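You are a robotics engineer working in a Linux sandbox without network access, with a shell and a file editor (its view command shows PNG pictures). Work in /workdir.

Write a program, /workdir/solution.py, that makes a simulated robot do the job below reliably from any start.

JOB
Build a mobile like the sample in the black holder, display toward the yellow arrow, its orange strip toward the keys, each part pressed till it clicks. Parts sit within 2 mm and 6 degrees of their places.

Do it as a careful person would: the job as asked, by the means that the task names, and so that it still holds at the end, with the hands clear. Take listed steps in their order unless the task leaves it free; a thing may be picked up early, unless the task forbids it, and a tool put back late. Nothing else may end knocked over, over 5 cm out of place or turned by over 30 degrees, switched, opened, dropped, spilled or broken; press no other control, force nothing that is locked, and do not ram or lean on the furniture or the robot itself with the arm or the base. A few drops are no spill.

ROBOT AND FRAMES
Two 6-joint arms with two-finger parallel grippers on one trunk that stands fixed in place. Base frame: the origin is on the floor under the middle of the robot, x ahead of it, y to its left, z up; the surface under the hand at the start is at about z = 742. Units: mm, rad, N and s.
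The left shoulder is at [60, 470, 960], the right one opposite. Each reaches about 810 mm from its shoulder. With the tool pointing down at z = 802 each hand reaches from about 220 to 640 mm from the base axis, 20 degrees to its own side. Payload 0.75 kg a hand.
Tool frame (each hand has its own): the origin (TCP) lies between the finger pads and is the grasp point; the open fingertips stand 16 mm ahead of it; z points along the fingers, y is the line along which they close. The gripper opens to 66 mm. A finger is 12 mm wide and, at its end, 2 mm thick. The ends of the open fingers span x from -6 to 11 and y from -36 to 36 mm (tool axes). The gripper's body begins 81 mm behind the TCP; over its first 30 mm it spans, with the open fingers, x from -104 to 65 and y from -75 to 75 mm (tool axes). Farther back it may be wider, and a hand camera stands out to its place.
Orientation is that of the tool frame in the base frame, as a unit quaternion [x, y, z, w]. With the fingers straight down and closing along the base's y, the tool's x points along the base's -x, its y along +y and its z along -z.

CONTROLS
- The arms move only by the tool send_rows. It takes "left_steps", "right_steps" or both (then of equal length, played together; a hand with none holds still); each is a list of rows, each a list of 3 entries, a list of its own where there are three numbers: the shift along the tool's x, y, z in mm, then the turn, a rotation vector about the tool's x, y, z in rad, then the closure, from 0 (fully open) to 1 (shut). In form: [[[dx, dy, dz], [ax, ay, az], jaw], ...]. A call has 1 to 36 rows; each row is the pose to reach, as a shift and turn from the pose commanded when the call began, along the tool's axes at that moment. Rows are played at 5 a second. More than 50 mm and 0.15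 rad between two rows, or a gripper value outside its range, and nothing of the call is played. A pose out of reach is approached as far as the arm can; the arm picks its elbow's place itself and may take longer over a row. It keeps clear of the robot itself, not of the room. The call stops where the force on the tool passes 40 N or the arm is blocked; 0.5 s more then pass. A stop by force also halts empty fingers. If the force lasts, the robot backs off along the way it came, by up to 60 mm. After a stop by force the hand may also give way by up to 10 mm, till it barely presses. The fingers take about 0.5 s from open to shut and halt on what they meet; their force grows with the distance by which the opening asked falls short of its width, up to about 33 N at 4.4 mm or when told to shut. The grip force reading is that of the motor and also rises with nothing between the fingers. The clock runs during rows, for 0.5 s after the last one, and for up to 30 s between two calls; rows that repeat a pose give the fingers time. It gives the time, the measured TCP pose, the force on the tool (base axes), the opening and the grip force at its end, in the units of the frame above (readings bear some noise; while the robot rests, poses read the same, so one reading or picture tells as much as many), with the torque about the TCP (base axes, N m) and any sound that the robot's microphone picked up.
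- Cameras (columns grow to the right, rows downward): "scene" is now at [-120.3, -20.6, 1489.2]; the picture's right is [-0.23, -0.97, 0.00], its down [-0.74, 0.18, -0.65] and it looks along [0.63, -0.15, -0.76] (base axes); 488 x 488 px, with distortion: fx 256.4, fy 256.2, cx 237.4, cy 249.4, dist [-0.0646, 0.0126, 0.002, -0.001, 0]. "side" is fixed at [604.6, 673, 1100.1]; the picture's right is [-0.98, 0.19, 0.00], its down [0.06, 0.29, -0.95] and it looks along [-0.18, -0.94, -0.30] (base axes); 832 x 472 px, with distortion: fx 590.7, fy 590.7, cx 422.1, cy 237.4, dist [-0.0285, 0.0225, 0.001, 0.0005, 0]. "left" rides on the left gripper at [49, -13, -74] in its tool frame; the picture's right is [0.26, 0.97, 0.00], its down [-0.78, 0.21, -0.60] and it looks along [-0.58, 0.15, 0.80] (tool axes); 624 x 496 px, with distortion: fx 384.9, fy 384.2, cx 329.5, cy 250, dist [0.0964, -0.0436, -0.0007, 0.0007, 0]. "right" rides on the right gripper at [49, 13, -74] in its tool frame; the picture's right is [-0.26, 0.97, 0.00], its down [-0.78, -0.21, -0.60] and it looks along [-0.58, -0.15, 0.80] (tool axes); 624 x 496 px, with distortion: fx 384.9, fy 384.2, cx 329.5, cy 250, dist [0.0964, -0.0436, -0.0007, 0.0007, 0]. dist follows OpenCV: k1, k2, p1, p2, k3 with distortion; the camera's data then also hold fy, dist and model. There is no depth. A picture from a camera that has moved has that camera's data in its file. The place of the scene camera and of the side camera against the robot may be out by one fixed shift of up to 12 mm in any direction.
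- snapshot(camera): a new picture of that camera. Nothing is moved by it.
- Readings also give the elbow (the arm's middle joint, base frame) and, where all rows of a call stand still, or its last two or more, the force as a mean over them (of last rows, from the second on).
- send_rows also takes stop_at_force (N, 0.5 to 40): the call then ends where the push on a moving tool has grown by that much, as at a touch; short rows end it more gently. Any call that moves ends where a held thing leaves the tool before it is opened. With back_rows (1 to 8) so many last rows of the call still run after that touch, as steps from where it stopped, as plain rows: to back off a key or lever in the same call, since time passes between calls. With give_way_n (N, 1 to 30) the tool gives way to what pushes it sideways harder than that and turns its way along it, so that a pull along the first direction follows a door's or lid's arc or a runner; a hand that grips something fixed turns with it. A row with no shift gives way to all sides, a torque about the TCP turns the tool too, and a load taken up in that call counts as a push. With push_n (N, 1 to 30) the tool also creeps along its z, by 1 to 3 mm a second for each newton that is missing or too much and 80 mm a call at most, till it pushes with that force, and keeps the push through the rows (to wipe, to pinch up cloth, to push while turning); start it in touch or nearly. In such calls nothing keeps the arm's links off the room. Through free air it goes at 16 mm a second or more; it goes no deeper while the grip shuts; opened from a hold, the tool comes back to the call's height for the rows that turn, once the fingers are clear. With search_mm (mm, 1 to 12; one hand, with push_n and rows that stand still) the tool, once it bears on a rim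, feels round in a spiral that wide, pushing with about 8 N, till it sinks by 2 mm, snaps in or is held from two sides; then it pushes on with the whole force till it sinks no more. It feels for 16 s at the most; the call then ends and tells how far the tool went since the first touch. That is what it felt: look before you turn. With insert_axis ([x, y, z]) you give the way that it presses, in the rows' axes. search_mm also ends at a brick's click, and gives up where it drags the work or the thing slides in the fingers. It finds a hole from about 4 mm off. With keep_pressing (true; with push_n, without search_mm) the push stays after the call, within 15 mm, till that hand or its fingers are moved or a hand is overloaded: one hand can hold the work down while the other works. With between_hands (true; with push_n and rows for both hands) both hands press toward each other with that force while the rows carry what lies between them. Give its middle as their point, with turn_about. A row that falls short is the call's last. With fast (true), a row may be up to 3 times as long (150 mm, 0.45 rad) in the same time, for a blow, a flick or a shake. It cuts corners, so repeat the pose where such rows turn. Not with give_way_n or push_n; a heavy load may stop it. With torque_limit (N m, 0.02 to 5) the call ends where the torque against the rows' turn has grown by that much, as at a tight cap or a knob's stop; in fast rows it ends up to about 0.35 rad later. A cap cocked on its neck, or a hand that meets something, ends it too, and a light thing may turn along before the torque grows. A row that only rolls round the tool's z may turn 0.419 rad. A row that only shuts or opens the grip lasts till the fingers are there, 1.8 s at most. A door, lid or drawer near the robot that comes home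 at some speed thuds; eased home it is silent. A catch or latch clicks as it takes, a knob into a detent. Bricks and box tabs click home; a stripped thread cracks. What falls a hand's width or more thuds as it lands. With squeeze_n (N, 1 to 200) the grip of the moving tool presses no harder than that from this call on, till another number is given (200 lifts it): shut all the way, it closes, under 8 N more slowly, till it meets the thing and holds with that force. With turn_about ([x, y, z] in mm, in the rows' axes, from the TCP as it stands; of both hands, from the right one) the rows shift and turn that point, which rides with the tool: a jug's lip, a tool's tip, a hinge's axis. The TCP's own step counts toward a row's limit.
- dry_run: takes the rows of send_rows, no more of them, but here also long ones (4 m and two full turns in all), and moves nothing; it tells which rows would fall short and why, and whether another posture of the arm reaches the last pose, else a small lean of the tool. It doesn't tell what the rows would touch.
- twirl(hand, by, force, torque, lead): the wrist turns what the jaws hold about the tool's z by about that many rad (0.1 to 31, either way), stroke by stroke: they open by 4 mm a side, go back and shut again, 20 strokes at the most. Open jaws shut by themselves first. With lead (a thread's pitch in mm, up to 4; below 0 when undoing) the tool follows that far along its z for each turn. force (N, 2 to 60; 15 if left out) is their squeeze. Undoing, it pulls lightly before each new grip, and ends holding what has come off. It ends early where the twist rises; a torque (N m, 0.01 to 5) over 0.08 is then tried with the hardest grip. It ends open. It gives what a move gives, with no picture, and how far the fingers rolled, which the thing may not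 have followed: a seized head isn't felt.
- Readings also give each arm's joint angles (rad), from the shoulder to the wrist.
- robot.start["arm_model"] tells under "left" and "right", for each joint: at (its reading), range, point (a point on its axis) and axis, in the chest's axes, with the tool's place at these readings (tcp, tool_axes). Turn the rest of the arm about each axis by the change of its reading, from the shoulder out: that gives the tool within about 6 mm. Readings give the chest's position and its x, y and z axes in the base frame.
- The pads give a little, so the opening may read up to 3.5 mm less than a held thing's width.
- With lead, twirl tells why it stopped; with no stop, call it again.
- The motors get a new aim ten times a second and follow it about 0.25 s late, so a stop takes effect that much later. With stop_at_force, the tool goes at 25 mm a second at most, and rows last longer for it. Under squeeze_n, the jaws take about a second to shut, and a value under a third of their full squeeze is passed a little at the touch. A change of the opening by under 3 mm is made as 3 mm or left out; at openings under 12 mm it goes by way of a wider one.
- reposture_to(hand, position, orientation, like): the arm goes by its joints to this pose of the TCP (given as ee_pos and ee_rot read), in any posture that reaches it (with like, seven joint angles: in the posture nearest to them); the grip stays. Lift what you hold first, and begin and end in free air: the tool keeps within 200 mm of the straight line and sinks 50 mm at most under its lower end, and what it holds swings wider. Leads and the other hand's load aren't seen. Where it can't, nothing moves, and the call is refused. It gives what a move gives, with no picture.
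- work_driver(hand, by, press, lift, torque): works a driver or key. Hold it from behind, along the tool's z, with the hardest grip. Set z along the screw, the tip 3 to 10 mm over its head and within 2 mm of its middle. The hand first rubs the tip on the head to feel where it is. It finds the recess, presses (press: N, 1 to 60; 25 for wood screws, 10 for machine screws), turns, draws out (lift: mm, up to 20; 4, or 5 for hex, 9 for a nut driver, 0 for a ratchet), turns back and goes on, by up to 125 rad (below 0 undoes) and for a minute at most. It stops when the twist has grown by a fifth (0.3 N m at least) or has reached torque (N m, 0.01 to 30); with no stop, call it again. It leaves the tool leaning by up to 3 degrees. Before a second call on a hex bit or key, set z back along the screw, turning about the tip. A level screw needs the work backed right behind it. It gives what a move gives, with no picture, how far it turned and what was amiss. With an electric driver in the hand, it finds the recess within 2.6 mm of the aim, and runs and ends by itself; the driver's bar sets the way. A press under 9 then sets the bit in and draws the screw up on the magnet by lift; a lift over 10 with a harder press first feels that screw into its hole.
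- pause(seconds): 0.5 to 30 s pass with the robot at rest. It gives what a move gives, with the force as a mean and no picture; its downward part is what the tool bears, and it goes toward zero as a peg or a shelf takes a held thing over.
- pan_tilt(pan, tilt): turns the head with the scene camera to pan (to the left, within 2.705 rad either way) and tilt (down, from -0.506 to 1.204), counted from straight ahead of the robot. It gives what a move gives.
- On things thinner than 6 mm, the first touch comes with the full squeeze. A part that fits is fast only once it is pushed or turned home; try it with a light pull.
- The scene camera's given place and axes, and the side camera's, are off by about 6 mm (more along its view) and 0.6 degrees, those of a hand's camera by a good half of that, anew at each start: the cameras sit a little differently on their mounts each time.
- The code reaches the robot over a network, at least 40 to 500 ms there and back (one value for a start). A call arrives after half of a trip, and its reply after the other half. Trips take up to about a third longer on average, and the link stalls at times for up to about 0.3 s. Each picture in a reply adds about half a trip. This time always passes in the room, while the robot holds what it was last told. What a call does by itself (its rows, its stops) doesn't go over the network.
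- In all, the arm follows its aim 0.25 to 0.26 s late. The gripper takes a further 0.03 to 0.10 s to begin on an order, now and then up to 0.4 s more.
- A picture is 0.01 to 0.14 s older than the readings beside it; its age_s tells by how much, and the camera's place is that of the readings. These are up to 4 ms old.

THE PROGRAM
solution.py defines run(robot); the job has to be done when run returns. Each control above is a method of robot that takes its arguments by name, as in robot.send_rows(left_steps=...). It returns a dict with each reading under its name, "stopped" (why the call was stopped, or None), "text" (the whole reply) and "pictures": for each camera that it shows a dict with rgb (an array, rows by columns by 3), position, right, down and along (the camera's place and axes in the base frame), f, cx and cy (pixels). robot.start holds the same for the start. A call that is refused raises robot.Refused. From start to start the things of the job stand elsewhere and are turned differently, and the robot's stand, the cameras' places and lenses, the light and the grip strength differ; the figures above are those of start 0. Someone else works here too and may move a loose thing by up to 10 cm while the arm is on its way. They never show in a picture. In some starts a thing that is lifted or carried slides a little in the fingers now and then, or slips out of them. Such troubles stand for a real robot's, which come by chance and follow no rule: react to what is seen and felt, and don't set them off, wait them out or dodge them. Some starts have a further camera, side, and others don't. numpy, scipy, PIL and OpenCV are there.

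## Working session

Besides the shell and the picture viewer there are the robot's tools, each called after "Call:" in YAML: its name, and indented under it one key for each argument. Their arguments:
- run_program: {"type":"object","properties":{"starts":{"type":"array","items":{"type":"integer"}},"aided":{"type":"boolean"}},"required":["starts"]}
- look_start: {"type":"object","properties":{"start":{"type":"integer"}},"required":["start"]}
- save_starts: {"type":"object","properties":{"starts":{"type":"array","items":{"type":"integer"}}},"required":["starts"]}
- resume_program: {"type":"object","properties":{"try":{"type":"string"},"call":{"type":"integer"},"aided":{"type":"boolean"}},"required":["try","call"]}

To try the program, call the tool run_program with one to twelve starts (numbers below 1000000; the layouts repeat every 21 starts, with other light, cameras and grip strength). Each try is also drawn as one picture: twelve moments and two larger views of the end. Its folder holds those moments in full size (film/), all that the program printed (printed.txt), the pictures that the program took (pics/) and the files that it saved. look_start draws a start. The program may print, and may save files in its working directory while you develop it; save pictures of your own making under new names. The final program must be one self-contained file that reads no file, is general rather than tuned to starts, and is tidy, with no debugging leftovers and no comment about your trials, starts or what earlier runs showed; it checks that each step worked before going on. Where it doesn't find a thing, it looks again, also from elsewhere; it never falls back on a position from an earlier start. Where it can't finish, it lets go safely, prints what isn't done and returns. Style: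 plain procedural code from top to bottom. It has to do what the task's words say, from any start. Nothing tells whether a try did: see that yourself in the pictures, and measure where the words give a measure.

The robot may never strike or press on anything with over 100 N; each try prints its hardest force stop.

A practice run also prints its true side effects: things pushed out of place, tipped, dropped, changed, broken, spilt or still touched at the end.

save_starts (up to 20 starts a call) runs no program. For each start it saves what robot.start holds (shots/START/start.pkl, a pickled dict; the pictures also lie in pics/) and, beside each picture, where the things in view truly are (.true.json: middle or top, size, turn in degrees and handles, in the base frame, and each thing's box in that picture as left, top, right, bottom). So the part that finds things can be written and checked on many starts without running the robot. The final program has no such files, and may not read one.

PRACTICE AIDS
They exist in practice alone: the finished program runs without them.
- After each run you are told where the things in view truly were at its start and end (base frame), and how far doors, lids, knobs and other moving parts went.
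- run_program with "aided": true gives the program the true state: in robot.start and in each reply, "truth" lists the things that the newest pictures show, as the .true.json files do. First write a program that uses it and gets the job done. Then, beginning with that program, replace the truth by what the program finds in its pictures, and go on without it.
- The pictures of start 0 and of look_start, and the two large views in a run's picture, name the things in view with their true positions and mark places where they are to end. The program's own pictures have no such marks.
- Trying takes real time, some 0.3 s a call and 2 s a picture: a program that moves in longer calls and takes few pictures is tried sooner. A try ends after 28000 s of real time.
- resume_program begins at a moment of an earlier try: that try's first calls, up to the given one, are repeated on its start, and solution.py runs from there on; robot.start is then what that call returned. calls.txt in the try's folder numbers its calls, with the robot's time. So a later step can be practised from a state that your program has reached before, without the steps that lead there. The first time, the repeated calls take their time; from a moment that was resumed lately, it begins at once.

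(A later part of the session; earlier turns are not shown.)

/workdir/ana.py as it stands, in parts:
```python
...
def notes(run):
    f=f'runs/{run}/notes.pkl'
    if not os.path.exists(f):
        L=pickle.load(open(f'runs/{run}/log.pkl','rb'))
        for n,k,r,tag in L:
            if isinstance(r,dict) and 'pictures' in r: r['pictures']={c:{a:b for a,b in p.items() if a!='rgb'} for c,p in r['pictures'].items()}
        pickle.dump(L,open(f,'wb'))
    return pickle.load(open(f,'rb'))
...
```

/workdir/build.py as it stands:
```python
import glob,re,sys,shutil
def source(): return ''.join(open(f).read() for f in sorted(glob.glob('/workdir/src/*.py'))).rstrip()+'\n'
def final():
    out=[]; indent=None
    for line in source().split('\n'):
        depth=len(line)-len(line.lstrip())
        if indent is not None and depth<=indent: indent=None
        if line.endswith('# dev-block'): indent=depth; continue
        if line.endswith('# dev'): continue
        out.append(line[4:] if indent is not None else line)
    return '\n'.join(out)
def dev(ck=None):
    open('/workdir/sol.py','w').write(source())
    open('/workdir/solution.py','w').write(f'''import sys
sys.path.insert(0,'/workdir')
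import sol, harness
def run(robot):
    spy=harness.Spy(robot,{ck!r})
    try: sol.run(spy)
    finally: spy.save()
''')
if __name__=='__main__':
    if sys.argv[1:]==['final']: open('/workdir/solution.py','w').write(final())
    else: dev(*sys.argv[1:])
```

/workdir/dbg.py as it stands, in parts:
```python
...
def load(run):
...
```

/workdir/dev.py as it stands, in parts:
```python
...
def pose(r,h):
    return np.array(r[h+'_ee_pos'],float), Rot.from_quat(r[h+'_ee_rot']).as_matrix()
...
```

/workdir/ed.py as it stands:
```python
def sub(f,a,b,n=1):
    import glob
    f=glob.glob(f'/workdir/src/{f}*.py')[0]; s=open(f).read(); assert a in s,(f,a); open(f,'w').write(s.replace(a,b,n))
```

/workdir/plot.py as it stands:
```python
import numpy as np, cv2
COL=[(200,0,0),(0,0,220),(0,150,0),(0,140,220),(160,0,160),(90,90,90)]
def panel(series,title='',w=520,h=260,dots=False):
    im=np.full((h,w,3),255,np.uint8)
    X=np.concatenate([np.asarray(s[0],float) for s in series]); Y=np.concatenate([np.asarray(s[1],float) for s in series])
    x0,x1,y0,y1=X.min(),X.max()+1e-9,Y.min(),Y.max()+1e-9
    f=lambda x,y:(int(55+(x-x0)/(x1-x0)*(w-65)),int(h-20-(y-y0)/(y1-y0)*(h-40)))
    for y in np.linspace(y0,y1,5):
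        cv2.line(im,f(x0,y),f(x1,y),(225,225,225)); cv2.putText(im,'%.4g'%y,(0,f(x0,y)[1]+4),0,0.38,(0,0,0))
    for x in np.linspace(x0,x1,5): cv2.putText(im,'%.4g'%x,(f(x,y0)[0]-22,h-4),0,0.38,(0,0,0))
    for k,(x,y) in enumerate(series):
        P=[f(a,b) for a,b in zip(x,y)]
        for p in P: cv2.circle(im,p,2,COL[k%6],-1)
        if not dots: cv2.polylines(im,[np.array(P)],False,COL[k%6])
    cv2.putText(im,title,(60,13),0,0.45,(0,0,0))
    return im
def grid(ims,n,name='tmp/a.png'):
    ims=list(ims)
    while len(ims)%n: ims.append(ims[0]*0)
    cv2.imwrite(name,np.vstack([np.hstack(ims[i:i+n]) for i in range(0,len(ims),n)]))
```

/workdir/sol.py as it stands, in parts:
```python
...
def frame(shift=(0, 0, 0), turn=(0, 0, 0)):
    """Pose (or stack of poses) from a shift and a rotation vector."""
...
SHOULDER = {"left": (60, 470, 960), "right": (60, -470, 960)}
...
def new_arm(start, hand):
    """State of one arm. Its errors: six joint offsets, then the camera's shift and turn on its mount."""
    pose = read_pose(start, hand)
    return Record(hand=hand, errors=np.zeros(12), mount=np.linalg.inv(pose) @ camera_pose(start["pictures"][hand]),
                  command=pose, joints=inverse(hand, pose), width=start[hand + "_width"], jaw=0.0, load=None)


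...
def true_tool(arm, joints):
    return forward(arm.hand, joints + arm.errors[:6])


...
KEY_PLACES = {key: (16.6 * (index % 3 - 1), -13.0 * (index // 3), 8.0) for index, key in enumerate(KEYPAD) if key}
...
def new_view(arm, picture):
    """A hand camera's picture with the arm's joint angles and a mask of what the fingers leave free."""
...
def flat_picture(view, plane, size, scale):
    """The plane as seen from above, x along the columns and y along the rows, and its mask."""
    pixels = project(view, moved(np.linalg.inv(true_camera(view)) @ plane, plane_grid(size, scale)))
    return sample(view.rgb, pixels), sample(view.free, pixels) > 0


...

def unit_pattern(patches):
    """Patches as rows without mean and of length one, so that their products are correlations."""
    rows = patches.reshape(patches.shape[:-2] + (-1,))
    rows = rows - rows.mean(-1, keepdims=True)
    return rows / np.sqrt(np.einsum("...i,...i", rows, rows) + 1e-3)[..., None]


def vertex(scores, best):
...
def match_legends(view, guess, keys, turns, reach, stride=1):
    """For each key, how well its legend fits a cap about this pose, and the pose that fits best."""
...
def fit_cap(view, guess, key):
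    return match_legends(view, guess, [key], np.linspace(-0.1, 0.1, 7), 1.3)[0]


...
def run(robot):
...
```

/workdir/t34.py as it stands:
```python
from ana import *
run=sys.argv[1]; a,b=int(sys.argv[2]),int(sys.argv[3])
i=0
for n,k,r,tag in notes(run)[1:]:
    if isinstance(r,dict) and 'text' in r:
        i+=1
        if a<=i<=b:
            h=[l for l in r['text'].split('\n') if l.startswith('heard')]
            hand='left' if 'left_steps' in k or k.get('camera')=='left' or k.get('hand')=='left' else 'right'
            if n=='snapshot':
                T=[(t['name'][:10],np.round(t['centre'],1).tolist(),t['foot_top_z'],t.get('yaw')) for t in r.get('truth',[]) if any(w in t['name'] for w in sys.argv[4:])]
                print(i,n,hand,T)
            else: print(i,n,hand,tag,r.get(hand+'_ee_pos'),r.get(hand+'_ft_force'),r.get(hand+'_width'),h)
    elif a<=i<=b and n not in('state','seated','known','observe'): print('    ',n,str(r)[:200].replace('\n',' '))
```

```bash
cd /workdir && for s in 17 19 18 2; do echo == $s; python ana.py 025_start$s | cut -c1-330; done
```

```text
== 17

@51 body l! h90 l20 grip(0.2 -1.1 -0.1)w56.9 L0.91(0.1 0.0 -0.2 0.0) in0.0(0.1 0.2 -0.7 -0.0) lies(0.1 0.1 -0.0)
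@86 display l! h0 l20 grip(-0.4 0.9 -0.7)w0.0
@101 display l! h0 l20 grip(0.3 -2.8 0.2)w38.7 L1.00(0.7 -0.4 0.1 0.4) in0.0(0.0 0.2 -0.6 -0.0) lies(-0.2 -0.3 0.2) t(-0.0 0.2 1.0) 16:0.5 24:1.8*
@143 call r! h180 l8
@155 call r! h90 l14 grip(1.0 0.4 -0.4)w13.8 L0.86(0.2 -0.5 -0.0 -0.4) in1.75(0.3 0.4 1.5 0.3) lies(0.1 -0.3 0.2) t(-0.0 0.7 0.5) 16:-0.1 24:1.0*
@197 end r! h180 l8 grip(0.6 1.1 0.2)w10.1 L0.74(0.6 0.2 0.0 -0.3) in0.0(-0.3 -0.2 -1.4 0.2) lies(-0.4 -0.1 0.2) t(-0.1 -0.0 0.8) 16:0.3 24:1.1*
@233 1 r! h180 l8 grip(-0.7 -1.4 -0.5)w10.3 L0.78(-0.2 0.2 -0.0 0.3) in3.0(-1.4 -0.2 3.8 -0.1) L0.79(0.0 -0.0 -0.0 -0.2) in3.0(0.3 -0.3 3.0 -0.0) lies(0.3 0.0 0.1) t(-0.1 -0.6 0.6) 16:-0.0 24:1.1*
@285 2 r! h180 l14 grip(-0.4 0.3 1.4)w10.1 L0.65(0.7 0.2 -0.0 -0.7) L0.65(0.7 0.2 0.0 -0.7) L0.66(0.7 0.2 0.0 -0.7) L0.65(0.7 0.2 0.0 -0.7) L0.74(0.7 0.2 -0.0 -1.0)
@316 2 r! h0 l3 grip(1.1 -0.6 1.1)w10.3 L0.86(-0.2 -0.3 0.0 -0.3) in3.0(0.4 -0.5 3.0 0.0) lies(0.2 0.2 0.5) t(-0.2 -1.0 0.4) 16:0.2 24:0.9*
@355 3 r! h180 l8 grip(-0.4 -0.4 0.0)w10.1 L0.63(0.9 0.3 0.0 -0.6) L0.63(0.9 0.3 0.0 -0.6) L0.63(0.9 0.3 -0.0 -0.6) L0.64(0.9 0.3 -0.0 -0.7) L0.73(1.0 0.3 0.0 -0.7)
@389 3 r! h0 l3 grip(0.8 0.2 0.8)w10.1 L0.86(-0.0 -0.3 0.0 -0.6) in4.75(-0.3 -0.2 4.9 0.0) lies(-0.1 -0.1 0.0) t(-1.2 -0.6 0.5) 16:0.5 24:0.8*
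@428 4 r! h90 l-3 grip(0.5 -0.4 -0.1)w13.8 L0.86(0.4 -0.3 -0.0 1.0) in0.0(0.2 0.2 -0.9 0.1) lies(-0.0 0.1 -0.4) t(0.1 -0.0 0.8) 16:1.0*
@464 5 r~ h0 l41 grip(-1.0 -1.4 -0.9)w10.1 L0.85(-0.3 -0.4 0.0 -4.6)
@491 5 r! h180 l3 grip(1.0 0.5 0.1)w10.1 L0.80(0.2 0.3 -0.0 -0.5) in4.0(-0.9 0.5 5.5 0.2) lies(0.3 0.0 -4.7) t(-0.6 0.1 0.5) 16:-0.3 24:0.7*
@536 6 r! h180 l-8 grip(0.3 -0.1 -0.2)w10.1 L0.72(0.3 0.4 -0.0 -1.1) in3.75(-0.4 -0.4 3.2 -0.2) lies(-0.4 -0.2 0.6) t(-0.7 0.1 0.8) 16:1.0*
@574 7 r! h180 l8 grip(0.2 0.2 0.7)w10.1 L0.61(0.3 0.2 -0.0 -1.8) L0.61(0.3 0.2 0.0 -1.8) L0.60(0.3 0.2 0.0 -1.7) L0.63(0.3 0.2 -0.0 -1.8) L0.71(0.3 0.3 -0.0 -1.5)
@609 7 r! h0 l3 grip(-0.0 -0.9 0.1)w10.1 L0.84(-0.1 -0.4 0.0 -1.3) in4.0(0.2 -0.5 3.0 -0.1) L0.85(-0.0 0.0 0.0 0.1) in4.0(0.1 -0.1 4.1 -0.1) lies(0.1 0.3 0.8) t(0.3 -0.0 1.0) 16:1.1*
@651 8 r! h270 l3 grip(-1.0 -0.1 0.4)w13.9 L0.89(-0.4 -0.1 0.0 -1.2) in4.0(0.1 -0.2 4.0 0.1) lies(0.1 -0.2 -0.2) t(-0.0 0.6 0.7) 16:1.2*
@684 9 r! h180 l8 grip(-0.3 0.6 0.1)w10.1 L0.57(0.2 0.3 0.0 -0.1) L0.57(0.2 0.3 0.0 -0.2) L0.57(0.2 0.3 0.0 -0.2) L0.57(0.2 0.3 -0.0 -0.1) L0.76(0.2 0.3 -0.0 -0.5)
@710 9 r! h270 l8 grip(0.7 0.2 -0.2)w13.8 L0.89(-0.4 0.4 0.0 0.1) in3.5(-0.4 -0.0 1.6 0.2) L0.90(-0.0 -0.0 -0.0 -0.0) in3.5(-0.2 -0.1 1.5 -0.0) L0.90(0.0 -0.0 0.0 -0.0) in3.5(0.5 0.3 3.4 -0.1) lies(-0.4 0.1 -0.2) t(0.3 -0.6 1.0) 16:1.0*
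@760 * r! h0 l3 grip(0.2 1.1 -0.2)w10.1 L0.78(-0.8 -0.3 -0.0 0.6) in3.5(0.0 -0.4 3.4 -0.0) lies(0.3 -0.1 -0.8) t(-0.1 0.2 1.0) 16:1.1*
@796 0 r! h270 l-26 grip(-0.6 0.4 -0.5)w13.8 L0.89(-0.4 -0.0 0.0 0.4) in3.75(0.5 0.2 2.2 0.1) L0.90(-0.0 0.0 -0.0 0.1) in3.75(-0.1 0.2 4.2 -0.2) lies(0.0 0.2 -0.4) t(0.0 0.9 0.9) 16:-0.1 24:1.1*
@839 # l! h90 l8 grip(0.2 0.3 0.7)w13.8 L0.86(0.2 0.5 -0.0 -0.2) in4.5(-0.0 0.2 6.1 -0.1) L0.87(-0.0 -0.0 -0.0 -0.1) in4.5(0.1 -0.0 4.4 -0.0) lies(0.2 0.2 0.3) t(-0.2 -0.4 0.8) 16:0.0 24:1.1*
@893 cover l! h270 l-20 grip(-0.1 0.8 0.4)w56.7 L0.74(-0.1 -0.2 -0.2 -0.0) in0.0(-0.1 0.2 0.3 -0.2) lies(-0.3 0.2 -0.0) t(0.2 0.4 -0.2) 16:-0.8 24:0.2*
== 19

@77 body l! h90 l37 grip(-0.4 1.1 -0.9)w56.7 L0.97(0.2 -0.3 -0.6 -0.2) in0.0(0.6 -0.2 -0.8 0.1) lies(0.2 -0.0 0.1)
@113 display l! h0 l37 grip(-1.0 0.1 0.3)w38.7 L0.99(0.5 -0.5 -0.2 0.1) in0.0(-0.1 0.0 -0.6 -0.1) lies(-0.3 -0.4 -0.0) t(0.0 0.2 0.3) 16:0.2 24:0.9*
@169 call r! h180 l26 grip(-0.6 -0.6 1.5)w10.1 L0.89(0.3 -0.2 -0.0 -0.9) in0.0(0.3 0.6 -1.7 -0.4) lies(0.0 -0.4 0.5) t(-0.3 0.3 1.2) 16:1.5*
@221 end r! h180 l20 grip(-0.1 -0.1 -0.6)w10.1 L0.80(0.6 -0.0 0.0 -0.1) in0.0(0.3 0.5 -1.4 -0.1) lies(-0.1 -0.4 0.5) t(0.3 0.4 1.2) 16:1.6*
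@261 1 r! h180 l26 grip(0.5 0.1 -0.1)w10.1 L0.86(-0.0 -0.0 -0.0 -0.6) in3.75(0.4 0.4 3.5 -0.2) lies(0.3 -0.0 0.4) t(0.6 0.6 1.2) 16:1.5*
@303 2 r! h180 l20 grip(0.6 -0.0 0.3)w10.1 L0.74(-0.0 0.0 -0.0 -0.8) in2.25(0.3 -0.7 1.4 0.1) lies(0.2 0.3 -0.4) t(0.2 -0.5 1.6) 16:1.6*
@348 3 r! h180 l14 grip(0.6 -0.1 0.0)w10.1 L0.78(0.8 -0.1 -0.0 -0.1) in4.0(0.5 0.2 2.4 0.0) L0.78(-0.0 0.0 -0.0 -0.1) in4.0(-0.0 -0.5 4.2 0.1) lies(0.0 0.1 0.6) t(0.5 -0.2 1.1) 16:1.4*
@393 4 r! h180 l20
@400 4 r! h90 l20 grip(0.1 0.5 1.3)w13.8 L0.87(0.2 0.1 -0.0 0.2) in2.0(-0.3 -0.5 1.9 0.3) lies(0.4 0.1 0.2) t(0.4 0.1 1.1) 16:1.4*
@433 5 r! h90 l20 grip(0.7 0.8 0.6)w13.8 L0.89(0.0 0.5 -0.0 0.1) in4.0(0.5 0.4 3.6 -0.1) lies(0.2 -0.3 -0.3) t(-0.4 -0.2 1.4) 16:1.4*
@472 6 r! h90 l14 grip(-0.6 0.1 0.2)w13.8 L0.88(0.1 0.1 -0.0 0.4) in4.0(0.3 0.5 4.4 0.1) lies(0.0 -0.3 0.2) t(-0.3 0.7 0.9) 16:0.2 24:1.3*
@506 7 r! h90 l20 grip(0.6 0.2 1.0)w13.8 L0.88(0.2 0.6 -0.0 0.1) in1.25(0.6 -0.5 1.8 -0.3) lies(0.0 -0.1 0.1) t(0.3 0.4 1.1) 16:0.5 24:1.6*
@545 8 r! h180 l8 grip(-0.7 -0.6 1.7)w10.1 L0.69(-0.5 -0.0 -0.0 -0.1) L0.69(-0.5 -0.0 0.0 -0.1) L0.69(-0.5 -0.0 0.0 -0.1) L0.69(-0.5 -0.0 0.0 -0.1) L0.92(-0.8 0.2 0.0 -0.4)
@578 8 r! h90 l14 grip(1.6 1.8 1.1)w13.8 L0.86(0.3 0.0 -0.0 0.5) in5.5(-0.2 0.3 3.4 0.1) L0.88(-0.0 -0.0 -0.0 -0.0) in5.5(0.3 -0.4 5.0 -0.1) lies(0.1 0.4 0.2) t(-0.6 -0.2 1.1) 16:0.3 24:1.3*
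@624 9 r! h0 l-14 grip(0.3 -0.8 0.9)w10.1 L0.67(0.3 -0.2 0.0 0.0) L0.67(0.3 -0.2 0.0 0.0) L0.67(0.3 -0.2 -0.0 0.1) L0.66(0.3 -0.2 -0.0 0.1) L0.89(0.4 -0.1 0.0 0.2)
@661 9 r! h90 l14 grip(-0.2 -0.5 -0.1)w13.8 L0.87(0.1 0.6 -0.0 0.3) in4.0(0.2 -0.1 3.8 0.4) lies(0.3 0.1 0.4) t(-0.3 -0.1 0.9) 16:0.7 24:1.3*
@697 * r! h180 l14 grip(-2.1 -1.2 1.8)w10.1 L0.73(0.1 0.0 -0.0 0.3) in5.5(0.2 0.0 4.7 0.1) lies(0.4 0.2 0.0) t(-0.2 -0.2 1.3) 16:1.0 24:1.9*
@736 0 r! h90 l14 grip(-0.1 0.4 1.1)w13.8 L0.90(0.1 0.6 0.0 -0.3) in5.25(-0.3 -0.0 5.6 -0.2) lies(-0.2 0.2 -0.2) t(0.4 0.6 1.3) 16:1.4*
@775 # r! h90 l8 grip(0.1 -0.2 0.3)w13.8 L0.83(0.1 0.8 0.0 -0.1) in4.25(0.3 -0.2 4.4 -0.2) lies(-0.2 0.2 -0.2) t(0.5 0.6 1.1) 16:1.4*
@810 cover l! h90 l37 grip(-0.2 0.5 -0.8)w56.7 L0.92(0.2 -0.1 -0.1 0.2) in0.0(-0.1 0.3 0.2 0.2) lies(-0.4 -0.1 -0.3) t(0.3 -0.1 0.0) 16:-0.5 24:0.3*
== 18

@43 body r! h270 l-20 grip(0.2 0.1 -0.3)w57.1 L0.99(0.1 -0.3 0.2 -0.1) in0.0(0.2 -0.0 -0.7 0.1) lies(-0.1 0.1 0.1)
@74 display l! h180 l-20 grip(0.3 -0.2 -0.1)w38.6 L1.00(-0.2 -0.2 0.7 0.1) in0.0(-0.1 0.0 -0.5 -0.0) lies(0.3 -0.5 -0.1) t(-1.5 -1.0 1.0) 16:1.4*
@124 call r! h90 l32 grip(-1.0 -0.7 0.1)w13.9 L0.81(-0.1 -0.9 -0.0 0.4) in2.25(0.2 0.0 1.9 -0.1) lies(0.3 0.4 0.1) t(0.4 0.9 1.8) 16:1.1 24:2.1*
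@170 end r! h270 l-20 grip(-0.9 0.7 -0.0)w13.9 L0.95(0.0 -0.2 -0.0 0.4) in2.0(0.3 -0.3 2.2 -0.1) lies(-0.3 -0.0 -0.6) t(0.5 0.7 1.7) 16:0.8 24:2.2*
@208 1 r! h270 l-14 grip(-0.5 0.3 0.3)w13.9 L0.90(0.0 -0.4 -0.0 -0.2) in0.0(0.1 -0.5 -0.6 -0.1) lies(-0.0 0.3 0.0) t(0.4 1.3 1.4) 16:1.2 24:1.3 32:2.2*
@258 2 l! h180 l-20 grip(0.6 0.5 -0.1)w10.2 L0.89(0.1 0.1 0.0 0.5) in2.0(-0.2 -0.3 0.1 -0.1) L0.88(0.1 0.0 0.0 -0.1) in2.0(0.1 -0.1 1.1 0.1) lies(-0.5 -0.1 0.5) t(-0.2 -0.7 1.7) 16:1.5 24:1.6 32:2.3*
@306 3 r! h270 l-14 grip(0.6 0.2 2.2)w13.9 L0.92(0.1 0.0 0.0 0.1) in6.25(-0.6 0.2 4.8 -0.2) L0.92(-0.0 0.0 -0.0 0.1) in6.25(1.6 -0.7 3.7 -0.1) L0.93(-0.0 -0.0 -0.0 0.0) in6.25(0.0 -0.0 5.8 -0.1) lies(0.3 0.2 -0.2) t(2.4 1.0 0.5) 16:0.7 24:1.6*
@381 4 r~ h180 l32 grip(-0.0 -0.1 2.4)w10.2 L0.69(-0.7 -0.0 -0.0 -1.5)
@410 4 r! h270 l-14 grip(0.5 -0.8 -0.2)w13.9 L0.90(0.1 -0.1 -0.0 0.1) in1.0(0.5 -0.1 0.5 -0.2) lies(-0.0 -0.1 0.6) t(1.9 0.9 0.6) 16:1.8*
@451 5 r! h270 l-14 grip(0.1 -0.3 -0.9)w13.9 L0.88(-0.2 -1.4 -0.0 -0.2) in3.75(-1.4 0.4 3.9 -0.1) L0.89(-0.0 -0.0 0.0 -0.1) in3.5(-0.2 -0.6 1.6 -0.2) L0.90(-0.0 -0.0 0.0 0.1) in3.5(0.5 -0.1 2.9 0.4) lies(-0.3 -0.2 1.7) t(-0.0 0.4 1.1) 16:1.4*
@520 6 r~ h0 l41
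@537 6 r~ h0 l41 grip(-0.4 -0.2 -0.4)w10.2 L0.70(0.1 -0.2 -0.0 -2.1)
@569 6 r! h270 l-26 grip(-0.1 -0.5 0.1)w13.9 L0.93(-0.2 -0.6 0.0 0.2) in4.0(-0.6 0.3 5.3 -0.1) lies(0.1 0.3 -0.7) t(-0.2 -0.1 0.8) 16:1.4*
@608 7 r! h270 l-14 grip(-0.0 -0.7 -0.0)w13.9 L0.88(-0.1 0.2 0.0 0.7) in1.0(-0.1 -0.6 0.6 -0.1) lies(0.2 0.4 -0.7) t(0.5 -0.0 1.2) 16:1.1*
@638 8 r! h180 l20 grip(0.2 0.9 0.3)w10.2 L0.77(-0.7 -0.1 -0.0 -1.6) in4.25(-0.2 -0.3 2.8 -0.1) L0.77(-0.0 -0.0 0.0 -0.3) in4.25(0.2 -0.5 3.6 0.0) lies(-0.0 0.4 1.6) t(0.2 0.5 0.9) 16:1.2*
@683 9 r~ h270 l32 grip(0.8 0.4 0.9)w13.9 L0.86(-0.0 -1.1 0.0 -0.4)
@705 9 r! h270 l-14 grip(-0.3 -0.8 -0.1)w13.9 L0.93(-0.1 -0.5 0.0 0.3) in4.0(-0.2 0.0 4.4 0.2) lies(0.1 0.0 -0.2) t(-0.0 1.3 0.9) 16:1.3*
@744 * r! h270 l-8 grip(-1.1 0.1 1.2)w13.9 L0.81(-0.1 -1.3 -0.0 0.3) in4.0(-0.4 -0.4 2.6 -0.1) L0.81(-0.0 -0.0 -0.0 -0.3) in4.0(0.2 -0.3 3.2 0.0) lies(0.2 0.2 0.2) t(-0.0 0.7 0.7) 16:1.3*
@788 0 r! h180 l14 grip(0.6 1.7 1.2)w10.2 L0.81(-0.4 -0.1 -0.0 -1.3) in5.0(-0.2 0.0 2.6 0.1) L0.82(-0.0 -0.0 -0.0 0.1) in5.0(-0.1 0.4 6.8 0.3) L0.80(-0.0 0.0 -0.0 0.0) in5.0(0.2 -0.5 2.5 0.2) L0.80(0.0 0.0 0.0 0.0) in5.0(-0.6 0.2 3.5 0.0) L0.89(-0.0 -0.0 0.0 -0.2)
@862 0 r! h0 l3 grip(-0.4 -0.0 0.9)w10.2 L0.94(0.7 -0.1 0.0 -0.1) in5.0(-0.3 0.3 5.4 -0.1) lies(0.3 0.0 -0.0) t(0.0 -0.6 1.0) 16:1.3*
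@897 # r~ h90 l41 grip(-1.2 -0.5 1.0)w13.9 L0.52(-0.3 4.6 0.0 2.6)
@926 # r! h270 l-8 grip(-0.6 -0.4 2.6)w13.9 L0.88(-0.1 -1.2 -0.0 0.8) in6.5(0.2 0.6 6.4 0.2) lies(0.1 -0.2 0.4) t(0.1 0.5 0.8) 16:0.5 24:1.4*
@966 cover l~ h270 l14 grip(0.2 0.1 1.3)w56.8
== 2

@97 body l! h90 l26 grip(-0.9 1.5 -0.2)w56.9 L0.94(0.2 -0.1 -0.2 -0.3) in0.0(0.2 -0.2 -0.9 0.1) lies(-0.2 -0.6 -0.0)
@128 display r! h90 l32
@143 display l! h0 l37 grip(-0.4 0.3 -0.2)w38.6 L1.00(-0.4 -0.4 -0.7 -0.2) in0.0(0.2 -0.2 -0.6 -0.2) lies(-0.1 -0.5 -0.3) t(0.2 0.2 0.0) 16:0.4 24:1.2*
@190 call r! h180 l26 grip(0.7 -0.1 -0.3)w10.1 L0.86(0.8 0.1 0.0 -0.2) in0.0(-0.3 0.1 -0.6 -0.2) lies(0.4 0.0 0.1) t(0.6 0.3 0.9) 16:0.5 24:1.8*
@236 end r! h90 l20 grip(-2.1 0.1 -0.4)w13.9 L0.87(0.1 -0.4 0.0 -0.6) in1.5(-0.5 0.1 1.7 0.2) lies(-0.1 0.1 0.3) t(0.8 0.4 1.1) 16:1.6*
@272 1 r! h180 l20 grip(-0.7 -0.8 -0.5)w10.1 STOP stopped in row 7 (right hand): the held thing left the tool; the commanded pose is now the measured one
@287 1 r! h180 l20 grip(0.5 0.5 1.5)w10.3 L0.86(0.7 0.3 0.0 -0.7) in6.5(-0.5 1.4 6.8 -0.2) L0.89(0.0 0.0 0.0 0.2) in6.25(-0.2 -0.4 5.0 -0.0) L0.89(0.0 0.0 0.0 0.0) in6.25(0.1 0.2 5.3 -0.1) L0.90(0.0 -0.0 0.0 -0.0) in6.25(-0.5 0.2 5.0 0.0) L0.70(0.1 0.0 -0.0 -0.1)
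@349 1 r! h90 l20 grip(-1.1 0.3 0.9)w13.9 L0.89(0.2 -0.4 -0.0 -0.1) in0.0(-0.3 0.0 -1.0 0.1) lies(0.4 0.2 1.2) t(0.8 0.2 1.0) 16:0.6 24:1.9*
@393 2 r! h90 l26 grip(-0.7 -2.0 -0.7)w13.9 L0.88(0.1 -0.8 0.0 0.0) in4.25(0.2 -0.3 3.5 0.0) lies(0.1 -0.3 0.1) t(-0.2 -0.2 1.1) 16:1.4*
@427 3 r! h180 l14 grip(0.3 1.0 0.0)w10.3 L0.85(0.5 0.3 0.0 -1.0) in4.0(0.1 -0.2 4.0 -0.1) lies(0.3 0.1 0.3) t(0.6 0.0 0.9) 16:0.5 24:1.6*
@468 4 r! h180 l20 grip(-0.7 0.3 0.2)w10.1 L0.80(-0.0 0.2 0.0 -0.8) in3.75(-0.5 1.3 3.1 -0.3) L0.83(0.0 -0.0 0.0 0.2) in3.75(0.1 -0.7 3.1 -0.1) lies(0.3 0.3 0.3) t(-0.6 -0.1 1.1) 16:1.4*
@517 5 r! h90 l14 grip(-0.5 -0.5 -0.3)w13.9 L0.81(0.5 -0.2 0.0 1.6) in3.5(0.0 0.3 1.3 0.2) L0.82(-0.0 -0.0 -0.0 -0.2) in3.5(0.4 0.2 2.8 -0.3) lies(0.4 0.1 -0.4) t(-0.0 -0.0 1.0) 16:1.4*
@562 6 r! h90 l14 grip(0.2 -0.3 0.9)w13.9 L0.86(0.3 -0.1 0.0 0.6) in4.75(0.2 -0.1 3.5 -0.1) L0.87(0.0 -0.0 -0.0 -0.2) in4.75(-0.3 0.2 5.2 0.0) lies(0.2 -0.1 -0.0) t(-0.2 0.4 0.8) 16:1.6*
@607 7 r! h180 l14 grip(-0.1 -0.6 -0.1)w10.3 L0.75(0.3 0.2 -0.0 -0.5) in3.75(-0.3 -0.3 1.8 0.0) L0.79(0.0 0.0 -0.0 -0.2) in3.75(0.1 -0.1 3.5 0.1) lies(0.4 0.3 0.6) t(0.1 -0.2 1.2) 16:1.3*
@659 8 l! h0 l37 grip(0.5 -0.3 1.6)w10.3 L0.92(-0.4 -0.1 0.0 0.8) in5.5(0.5 0.8 6.2 0.0) lies(-0.3 -0.2 0.2) t(-0.1 0.6 0.9) 16:1.3*
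@710 9 r! h180 l8 grip(0.2 0.3 1.2)w10.3 L0.82(0.6 0.2 -0.0 -0.4) in5.5(-1.3 0.0 5.2 0.2) L0.81(0.0 0.0 0.0 0.3) in5.5(-0.1 0.2 4.6 0.2) lies(-0.2 0.1 0.7) t(-0.0 -0.1 0.9) 16:1.7*
@764 * r! h90 l14 grip(0.6 0.8 0.3)w13.9 L0.82(0.5 -0.6 -0.0 -0.0) in1.75(-0.1 0.5 0.4 0.1) L0.84(-0.0 -0.0 0.0 -0.3) in1.75(-1.4 -0.1 6.2 -0.1) L0.84(0.0 -0.0 -0.0 -0.0) in1.75(0.3 -0.1 0.7 0.4) L0.85(-0.0 0.0 -0.0 0.0) in1.75(0.2 -0.4 1.4 0.0) lies(0.2 0.2 0.2) t(0.7 0.4 0.9) 16:1.3*
@823 0 r! h90 l14 grip(0.2 -0.0 0.6)w13.9 L0.91(0.2 -0.3 0.0 -0.2) in4.5(-0.3 -0.3 3.5 0.1) L0.92(0.0 0.0 0.0 -0.1) in4.5(0.3 -0.1 4.7 -0.1) lies(0.1 -0.2 -0.1) t(-0.6 0.3 1.1) 16:1.4*
@866 # r! h0 l-3 grip(-0.3 -1.7 1.1)w10.3 L0.92(0.1 -0.2 -0.0 -0.1) in5.25(0.2 -0.3 5.4 0.2) lies(-0.3 0.1 1.1) t(0.2 -0.0 1.0) 16:1.6*
@900 cover l! h90 l37 grip(1.0 -0.1 -0.1)w56.7 L0.96(0.1 0.3 -0.1 0.0) in0.0(-0.0 0.2 0.3 0.2) lies(0.1 -0.2 -0.5) t(-0.1 0.3 0.2) 16:-0.0 24:1.0*
```

```bash
cd /workdir && python t34.py 025_start17 684 712 nine | cut -c1-200 | grep -n -A1 snapshot; python t34.py 025_start19 624 662 nine | cut -c1-200 | grep -A1 snapshot; cat dbg.py | head -60; cat t35.py
```

```text
5:686 snapshot right [('nine keyca', [450.0, -259.0, 745.0], [742.0, 749.0], -14.0)]
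6-     phone None
--
16:695 snapshot right [('nine keyca', [341.0, -47.0, 800.0], [796.0, 804.0], -90.0)]
17-     load ('9', 0.5717418789863586, array([ 0.2,  0.3,  0. ,  0. ,  0. , -0. ]))
--
20:697 snapshot right [('nine keyca', [342.0, -46.0, 801.0], [797.0, 804.0], -90.0)]
21-     load ('9', 0.5664922595024109, array([ 0.2,  0.3,  0. , -0. ,  0. , -0. ]))
--
24:699 snapshot right [('nine keyca', [342.0, -45.0, 801.0], [797.0, 804.0], -90.0)]
25-     load ('9', 0.5711271166801453, array([ 0.2,  0.3,  0. , -0. ,  0. , -0. ]))
--
28:701 snapshot right [('nine keyca', [341.0, -45.0, 801.0], [798.0, 805.0], -90.0)]
29-     load ('9', 0.5731253027915955, array([ 0.2,  0.3, -0. , -0. , -0. , -0. ]))
--
32:703 snapshot right [('nine keyca', [367.0, -164.0, 779.0], [776.0, 783.0], -95.0)]
33-     load ('9', 0.7580300569534302, array([ 0.2,  0.3, -0. , -0. ,  0. , -0. ]))
--
44:712 snapshot right [('nine keyca', [366.0, -165.0, 745.0], [742.0, 749.0], -94.0)]
45-     phone None
627 snapshot right [('nine keyca', [325.0, 24.0, 745.0], [742.0, 749.0], 178.0)]
     phone (np.float64(0.9466666666666667), np.int64(75))
--
638 snapshot right [('nine keyca', [440.0, -46.0, 803.0], [800.0, 807.0], -90.0)]
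     load ('9', 0.6715329885482788, array([ 0.3, -0.2,  0. , -0. ,  0. ,  0. ]))
--
640 snapshot right [('nine keyca', [441.0, -47.0, 804.0], [801.0, 808.0], -90.0)]
     load ('9', 0.6676123142242432, array([ 0.3, -0.2,  0. , -0. , -0. ,  0. ]))
--
642 snapshot right [('nine keyca', [442.0, -46.0, 804.0], [801.0, 808.0], -90.0)]
     load ('9', 0.6656147241592407, array([ 0.3, -0.2, -0. , -0. ,  0. ,  0. ]))
--
644 snapshot right [('nine keyca', [442.0, -47.0, 804.0], [800.0, 808.0], -90.0)]
     load ('9', 0.6647122502326965, array([ 0.3, -0.2, -0. ,  0. ,  0. ,  0. ]))
--
647 snapshot right [('nine keyca', [378.0, -142.0, 780.0], [776.0, 783.0], 158.0)]
     load ('9', 0.8947867751121521, array([ 0.4, -0.1,  0. ,  0. ,  0. ,  0. ]))
import build; open('/workdir/sol.py','w').write(build.source())
from sol import *
import sol, pickle, time, sys
from plot import grid, panel
np.set_printoptions(precision=2,suppress=True,linewidth=170)
def draw(im,view,edges,pose,col=(255,0,255),k=1):
    for u in project(view,moved(pose,edges[:,:3])): cv2.circle(im,tuple(np.round((u+.5)*k-.5).astype(int).tolist()),0 if k==1 else 1,col,-1)
def base(view):
    im=(np.clip(view.rgb/255,0,1)**0.75*255).astype(np.uint8)
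    c,_=cv2.findContours(view.free,cv2.RETR_LIST,cv2.CHAIN_APPROX_SIMPLE); cv2.drawContours(im,c,-1,(255,128,0))
    return im
def load(run):
    L=pickle.load(open(f'/workdir/runs/{run}/log.pkl','rb')); st=L[0][2]
    job=Record(arms={h:new_arm(st,h) for h in ('left','right')},places=[],sightings=[],mat_z=MAT_Z)
    P=[]; last=st; T={}
    for n,k,r,tag in L:
        if not isinstance(r,dict): continue
        for t in r.get('truth',[]): T[t['name']]=t
        if 'left_width' in r: last=r
        if n=='snapshot' and k['camera'] in job.arms: P.append((k['camera'],r['pictures'][k['camera']],last,tag,r.get('truth')))
    return L,job,P,T
def mk(job,p):
    arm=job.arms[p[0]]; arm.width=p[2][p[0]+'_width']; return new_view(arm,p[1])
NAMES={'body':'keypad phone body','display':'small display','cover':'red front cover'}
KEYS=dict(zip('call end one two three four five six seven eight nine star zero hash'.split(),'call end 1 2 3 4 5 6 7 8 9 * 0 #'.split()))
RUNS=['010_start%d'%s for s in (0,1,3,5,8,13,15,16,18,20)]
def views(run,job):
    L=pickle.load(open(f'/workdir/runs/{run}/log.pkl','rb')); last=L[0][2]; out=[]
    for n,k,r,tag in L:
        if not isinstance(r,dict): continue
        if 'left_width' in r: last=r
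        if n=='snapshot' and k['camera'] in job.arms:
            arm=job.arms[k['camera']]; arm.width=last.get(k['camera']+'_width',66); v=new_view(arm,r['pictures'][k['camera']]); v.tag=tag; v.width=arm.width; out.append(v)
    return out
def ck(path): 
    job=pickle.load(open('/workdir/runs/'+path,'rb')); job.robot=Record(note=lambda *a:None); return job
DEG=np.array([1,1,1,57.3,57.3,57.3])
def drawfit(v,edges,fit,k=2):
    im=cv2.resize(base(v),None,fx=k,fy=k); e=edges[fit.used]
    draw(im,v,e[fit.agree],fit.pose,(0,255,0),k); draw(im,v,e[~fit.agree],fit.pose,(255,0,0),k); return im[...,::-1].copy()
from dbg import *
ims=[]
def numbered(run,job):
    L=pickle.load(open(f'/workdir/runs/{run}/log.pkl','rb')); last=L[0][2]; out={}; i=0
    for n,k,r,tag in L[1:]:
        if not (isinstance(r,dict) and 'text' in r): continue
        i+=1
        if 'left_width' in r: last=r
        if n=='snapshot' and k['camera'] in job.arms:
            arm=job.arms[k['camera']]; arm.width=last.get(k['camera']+'_width',66); v=new_view(arm,r['pictures'][k['camera']]); v.tag=tag; v.width=arm.width; v.truth=r.get('truth'); out[i]=v
    return out
if __name__=='__main__':
  for run,idx in (('022_start0',(115,117,119)),('022_start5',(120,124,122)),('022_start2',(230,237,235))):
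    job=ck(run+'/ck_display.pkl'); V=numbered(run,job)
    for i in idx:
        v=V[i]; P=pose_of(job.parts['display'].place) if run!='022_start2' else seat_of(job,job.parts['display'])
        g=np.linalg.inv(true_camera(v))@P
        fit=fit_edges(v,EDGES['display'],g,LOOSE_PLAY,(4,3,2,1,1))
        im=drawfit(v,EDGES['display'],fit); c=project(v,g[:3,3])*2; x,y=np.clip(c.astype(int)-200,0,(1248-400,992-400))
        im=im[y:y+400,x:x+400].copy(); cv2.putText(im,f'{run} {i} {fit.share:.2f}',(3,14),0,.5,(0,255,255)); ims.append(im)
  grid(ims,3,'tmp/a.png')
```

```bash
cd /workdir && cat > rp.py <<'EOF'
# replay helper: every hand-camera picture of a run with the state around it
from dbg import *
import copy
def shots(run):
    L=pickle.load(open(f'/workdir/runs/{run}/log.pkl','rb')); st=L[0][2]; last=st; i=0; out=[]; state={}; errors={h:np.zeros(12) for h in SHOULDER}; cur=None
    mounts={h:new_arm(st,h) for h in SHOULDER} if 'left' in st['pictures'] and 'right' in st['pictures'] else None
    for n,k,r,tag in L[1:]:
        if isinstance(r,dict) and 'text' in r:
            i+=1
            if 'left_width' in r: last=r
            if n=='snapshot' and k['camera'] in SHOULDER:
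                h=k['camera']; arm=copy.copy(mounts[h]); arm.width=last.get(h+'_width',66); arm.errors=errors[h]
                cur=Record(i=i,hand=h,arm=arm,pic=r['pictures'][h],truth=r.get('truth'),tag=tag,load=state.get(h),notes=[],run=run); out.append(cur)
        elif n=='state': state[r[0]]=r[4]
        elif n=='observe': errors[cur.hand]=cur.arm.errors=r[2]; cur.mat_z=r[3]; cur.places=r[4]; cur.entries=r[0]
        elif cur and n in('load','known','large','phone','seated'): cur.notes.append((n,r))
    return out
def view_of(s): return new_view(s.arm,s.pic)
def gam(im): return (np.clip(im/255,0,1)**0.75*255).astype(np.uint8)[...,::-1].copy()
EOF
cat > t47.py <<'EOF'
from rp import *
D=[]
for s0 in (11,12,14,16,17,18,19,20,0,2,4,13):
    seen=set()
    for s in shots(f'025_start{s0}'):
        for n,r in s.notes:
            if n=='load' and r[0] in KEY_PLACES:
                key=(r[0],round(r[1],1),s.arm.width)
                if key in seen: continue
                seen.add(key); s.key,s.score,s.step=r; D.append(s)
pickle.dump(D,open('tmp/held.pkl','wb')); print(len(D))
EOF
OPENBLAS_NUM_THREADS=1 python t47.py; cat > t48.py <<'EOF'
from rp import *
D=pickle.load(open('tmp/held.pkl','rb')); D.sort(key=lambda s:s.score); ims=[]
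for s in D[:20]+D[-4:]:
    v=view_of(s); P=true_tool(s.arm,v.joints)@s.load@frame(s.step[:3],s.step[3:])
    im=gam(flat_picture(v,P@frame(Z*6.6),(220,180),8)[0])[::-1].copy(); cv2.rectangle(im,(110-56,90-41),(110+56,90+41),(0,255,0)); cv2.putText(im,f'{s.run[9:]} {s.i} {s.key} {s.score:.2f} {s.hand[0]}',(3,14),0,.45,(0,255,255)); ims.append(im)
grid(ims,6,'tmp/a.png')
EOF
python t48.py
```

```text
202
```

View /workdir/tmp/a.png

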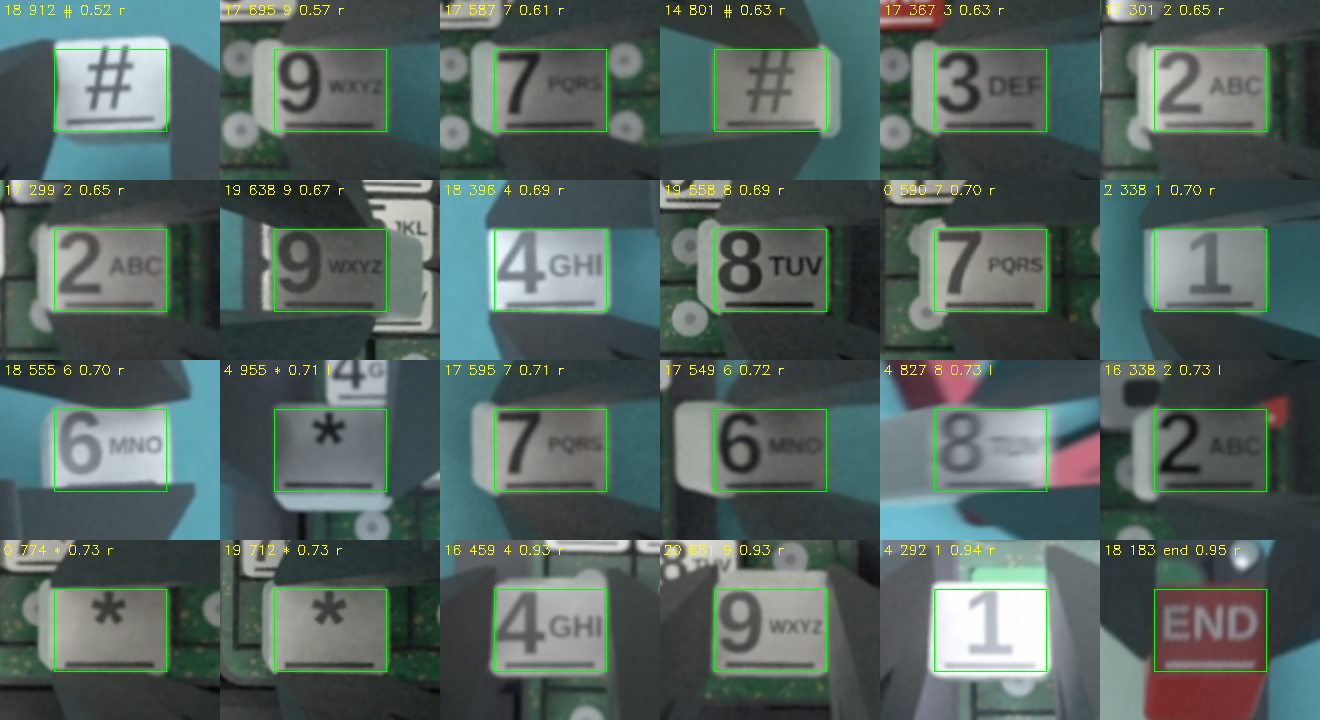

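```bash
cd /workdir && cat ed.py && cat > t49.py <<'EOF'
# dataset of loose caps on the mat with true key and yaw
from rp import *
D=[]
for s0 in (11,12,14,16,17,18,19,20,0,2,4,13):
    for s in shots(f'025_start{s0}'):
        if not hasattr(s,'places'): continue
        T={KEYS[t['name'].split()[0]]:t for t in s.truth or [] if 'keycap' in t['name']}
        s.caps=[(k,s.places[k],T[k]) for k,_ in s.entries if k in T and k in s.places]
        if s.caps: D.append(s)
print(len(D),sum(len(s.caps) for s in D))
for s in D:
    for k,p,t in s.caps:
        d=(np.degrees(p[3])-t['yaw']+180)%360-180
        if abs(d)>12 or np.hypot(*(p[:2]-np.array(t['centre'][:2])))>15: print(s.run,s.i,k,round(d),p,t['centre'])
import random; random.seed(0)
keep=[s for s in D if any(k in '08#*69' for k,_,_ in s.caps)]; random.shuffle(keep)
pickle.dump(keep[:260],open('tmp/mat.pkl','wb'))
EOF
OPENBLAS_NUM_THREADS=1 python t49.py
```

```text
def sub(f,a,b,n=1):
    import glob
    f=glob.glob(f'/workdir/src/{f}*.py')[0]; s=open(f).read(); assert a in s,(f,a); open(f,'w').write(s.replace(a,b,n))
782 1738
025_start14 8 call 0 [509.94  35.87 742.09   1.53] [526.0, 42.0, 745.0]
025_start14 12 2 -1 [371.19 -82.01 742.42  -0.36] [389.0, -79.0, 745.0]
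025_start14 12 * -1 [311.41 -74.7  742.42  -0.4 ] [329.0, -72.0, 745.0]
025_start14 12 5 -1 [407.14 -47.16 742.42  -2.01] [425.0, -44.0, 745.0]
025_start14 12 6 -1 [477.36 124.43 742.42  -1.38] [493.0, 129.0, 745.0]
025_start14 14 * -1 [311.49 -74.94 742.37  -0.4 ] [329.0, -72.0, 745.0]
025_start14 14 0 0 [217.92 -14.5  742.36   0.76] [235.0, -12.0, 745.0]
025_start14 14 7 0 [223.88  39.26 742.36  -0.47] [240.0, 41.0, 745.0]
025_start14 14 8 -1 [251.76  55.67 742.36  -0.38] [268.0, 58.0, 745.0]
025_start14 16 2 -1 [371.06 -81.76 740.96  -0.36] [389.0, -79.0, 745.0]
025_start14 16 5 -1 [407.03 -46.86 740.95  -2.  ] [425.0, -44.0, 745.0]
025_start14 16 7 0 [223.49  40.08 740.96  -0.47] [240.0, 41.0, 745.0]
025_start14 16 8 -1 [251.44  56.47 740.96  -0.38] [268.0, 58.0, 745.0]
025_start20 39 0 180 [ 571.74 -220.72  741.88   -2.78] [569.0, -229.0, 745.0]
025_start20 45 0 -180 [ 571.25 -221.3   742.23   -2.77] [569.0, -229.0, 745.0]
025_start20 54 0 -180 [ 571.02 -221.18  743.45   -2.77] [569.0, -229.0, 745.0]
025_start20 303 0 -180 [ 570.8  -221.26  742.97   -2.77] [569.0, -229.0, 745.0]
025_start20 743 0 -179 [ 571.03 -221.06  743.54   -2.76] [569.0, -229.0, 745.0]
025_start20 764 0 -179 [427.28 -24.48 766.43  -1.57] [428.0, -30.0, 768.0]
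```

```bash
cd /workdir && python - <<'EOF'
from ed import sub
sub('c','''def unit_pattern(patches):
    """Patches as rows without mean and of length one, so that their products are correlations."""
    rows = patches.reshape(patches.shape[:-2] + (-1,))
    rows = rows - rows.mean(-1, keepdims=True)
''','''def unit_pattern(patches):
    """Patches as rows without smooth shading and of length one, so that their products are correlations."""
    y, x = np.indices(patches.shape[-2:]).reshape(2, -1)
    shading = np.linalg.qr(np.c_[x ** 0, x, y, x * x])[0].astype(np.float32)
    rows = patches.reshape(patches.shape[:-2] + (-1,))
    rows = rows - rows @ shading @ shading.T
''')
EOF
cat > t50.py <<'EOF'
from rp import *
import sol
def make(terms,log):
    def unit(patches):
        y,x=np.indices(patches.shape[-2:]).reshape(2,-1)
        S=np.linalg.qr(np.array([eval(t,dict(x=x,y=y))*1.0 for t in terms]).T)[0].astype(np.float32)
        if log and patches.ndim>3: patches=np.log(patches+log)
        rows=patches.reshape(patches.shape[:-2]+(-1,)); rows=rows-rows@S@S.T
        return rows/np.sqrt(np.einsum("...i,...i",rows,rows)+1e-6)[...,None]
    return unit
H=pickle.load(open('tmp/held.pkl','rb')); M=pickle.load(open('tmp/mat.pkl','rb'))[:120]
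for s in H: s.v=view_of(s)
for s in M: s.v=view_of(s)
allk=list(KEY_PLACES)
def judge(v,P,key):
    a=fit_cap(v,P,key); rivals=[]
    for turn in (0,1,2,3):
        rivals+=[(m.score,m.key,turn) for m in match_legends(v,a.pose@frame(turn=Z*turn*np.pi/2),allk,np.linspace(-.06,.06,3),1.3) if (m.key,turn)!=(key,0)][:1]
    r=max(rivals); return a.score,a.score-r[0],r[1:]
for terms,log in ((['x**0'],0),(['x**0','x','y'],0),(['x**0','x','y','x*x'],0),(['x**0','x','y','x*x','y*y','x*y'],0),(['x**0','x','y','x*x','x*y'],40)):
    sol.unit_pattern=make(terms,log); t=time.time()
    h=[judge(s.v,true_tool(s.arm,s.v.joints)@s.load@frame(s.step[:3],s.step[3:]),s.key) for s in H if (s.run,s.i) not in (('025_start18',912),('025_start20',755))]
    m=[judge(s.v,frame(p[:3],Z*p[3]),k) for s in M for k,p,t_ in s.caps if (s.run,k)!=('025_start20','0') and k in '08#*69']
    print(terms,log,len(h),len(m),round(time.time()-t))
    for a in (h,m): print('  score',np.percentile([x[0] for x in a],[0,2,10,50]),'lead',np.percentile([x[1] for x in a],[0,2,10,50]).round(3).tolist(),[x[2] for x in sorted(a,key=lambda x:x[1])[:5]])
EOF
OPENBLAS_NUM_THREADS=1 python t50.py
```

```text
['x**0'] 0 200 172 10
  score [0.59 0.65 0.74 0.86] lead [0.033, 0.078, 0.106, 0.2] [('8', 0), ('6', 0), ('3', 0), ('5', 0), ('3', 0)]
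  score [0.86 0.91 0.95 0.97] lead [0.04, 0.044, 0.056, 0.11] [('8', 0), ('8', 0), ('6', 0), ('8', 0), ('6', 0)]
['x**0', 'x', 'y'] 0 200 172 10
  score [0.66 0.81 0.85 0.92] lead [0.021, 0.103, 0.129, 0.227] [('3', 0), ('8', 0), ('5', 0), ('8', 0), ('8', 0)]
  score [0.8  0.91 0.94 0.97] lead [0.056, 0.061, 0.076, 0.117] [('8', 0), ('8', 0), ('8', 0), ('8', 0), ('8', 0)]
['x**0', 'x', 'y', 'x*x'] 0 200 172 10
  score [0.66 0.8  0.89 0.94] lead [0.044, 0.116, 0.136, 0.267] [('3', 0), ('5', 0), ('6', 0), ('8', 0), ('8', 0)]
  score [0.83 0.9  0.94 0.96] lead [0.056, 0.065, 0.078, 0.138] [('8', 0), ('8', 0), ('8', 0), ('8', 0), ('8', 0)]
['x**0', 'x', 'y', 'x*x', 'y*y', 'x*y'] 0 200 172 11
  score [0.82 0.87 0.91 0.95] lead [0.081, 0.125, 0.143, 0.269] [('6', 0), ('3', 0), ('8', 0), ('3', 0), ('6', 0)]
  score [0.82 0.9  0.94 0.96] lead [0.059, 0.069, 0.083, 0.143] [('5', 0), ('8', 0), ('8', 0), ('8', 0), ('3', 0)]
['x**0', 'x', 'y', 'x*x', 'x*y'] 40 200 172 12
  score [0.62 0.81 0.9  0.95] lead [0.038, 0.12, 0.141, 0.272] [('3', 0), ('5', 0), ('6', 0), ('6', 0), ('8', 0)]
  score [0.82 0.89 0.93 0.96] lead [0.068, 0.076, 0.087, 0.144] [('8', 0), ('8', 0), ('8', 0), ('8', 0), ('8', 0)]
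```

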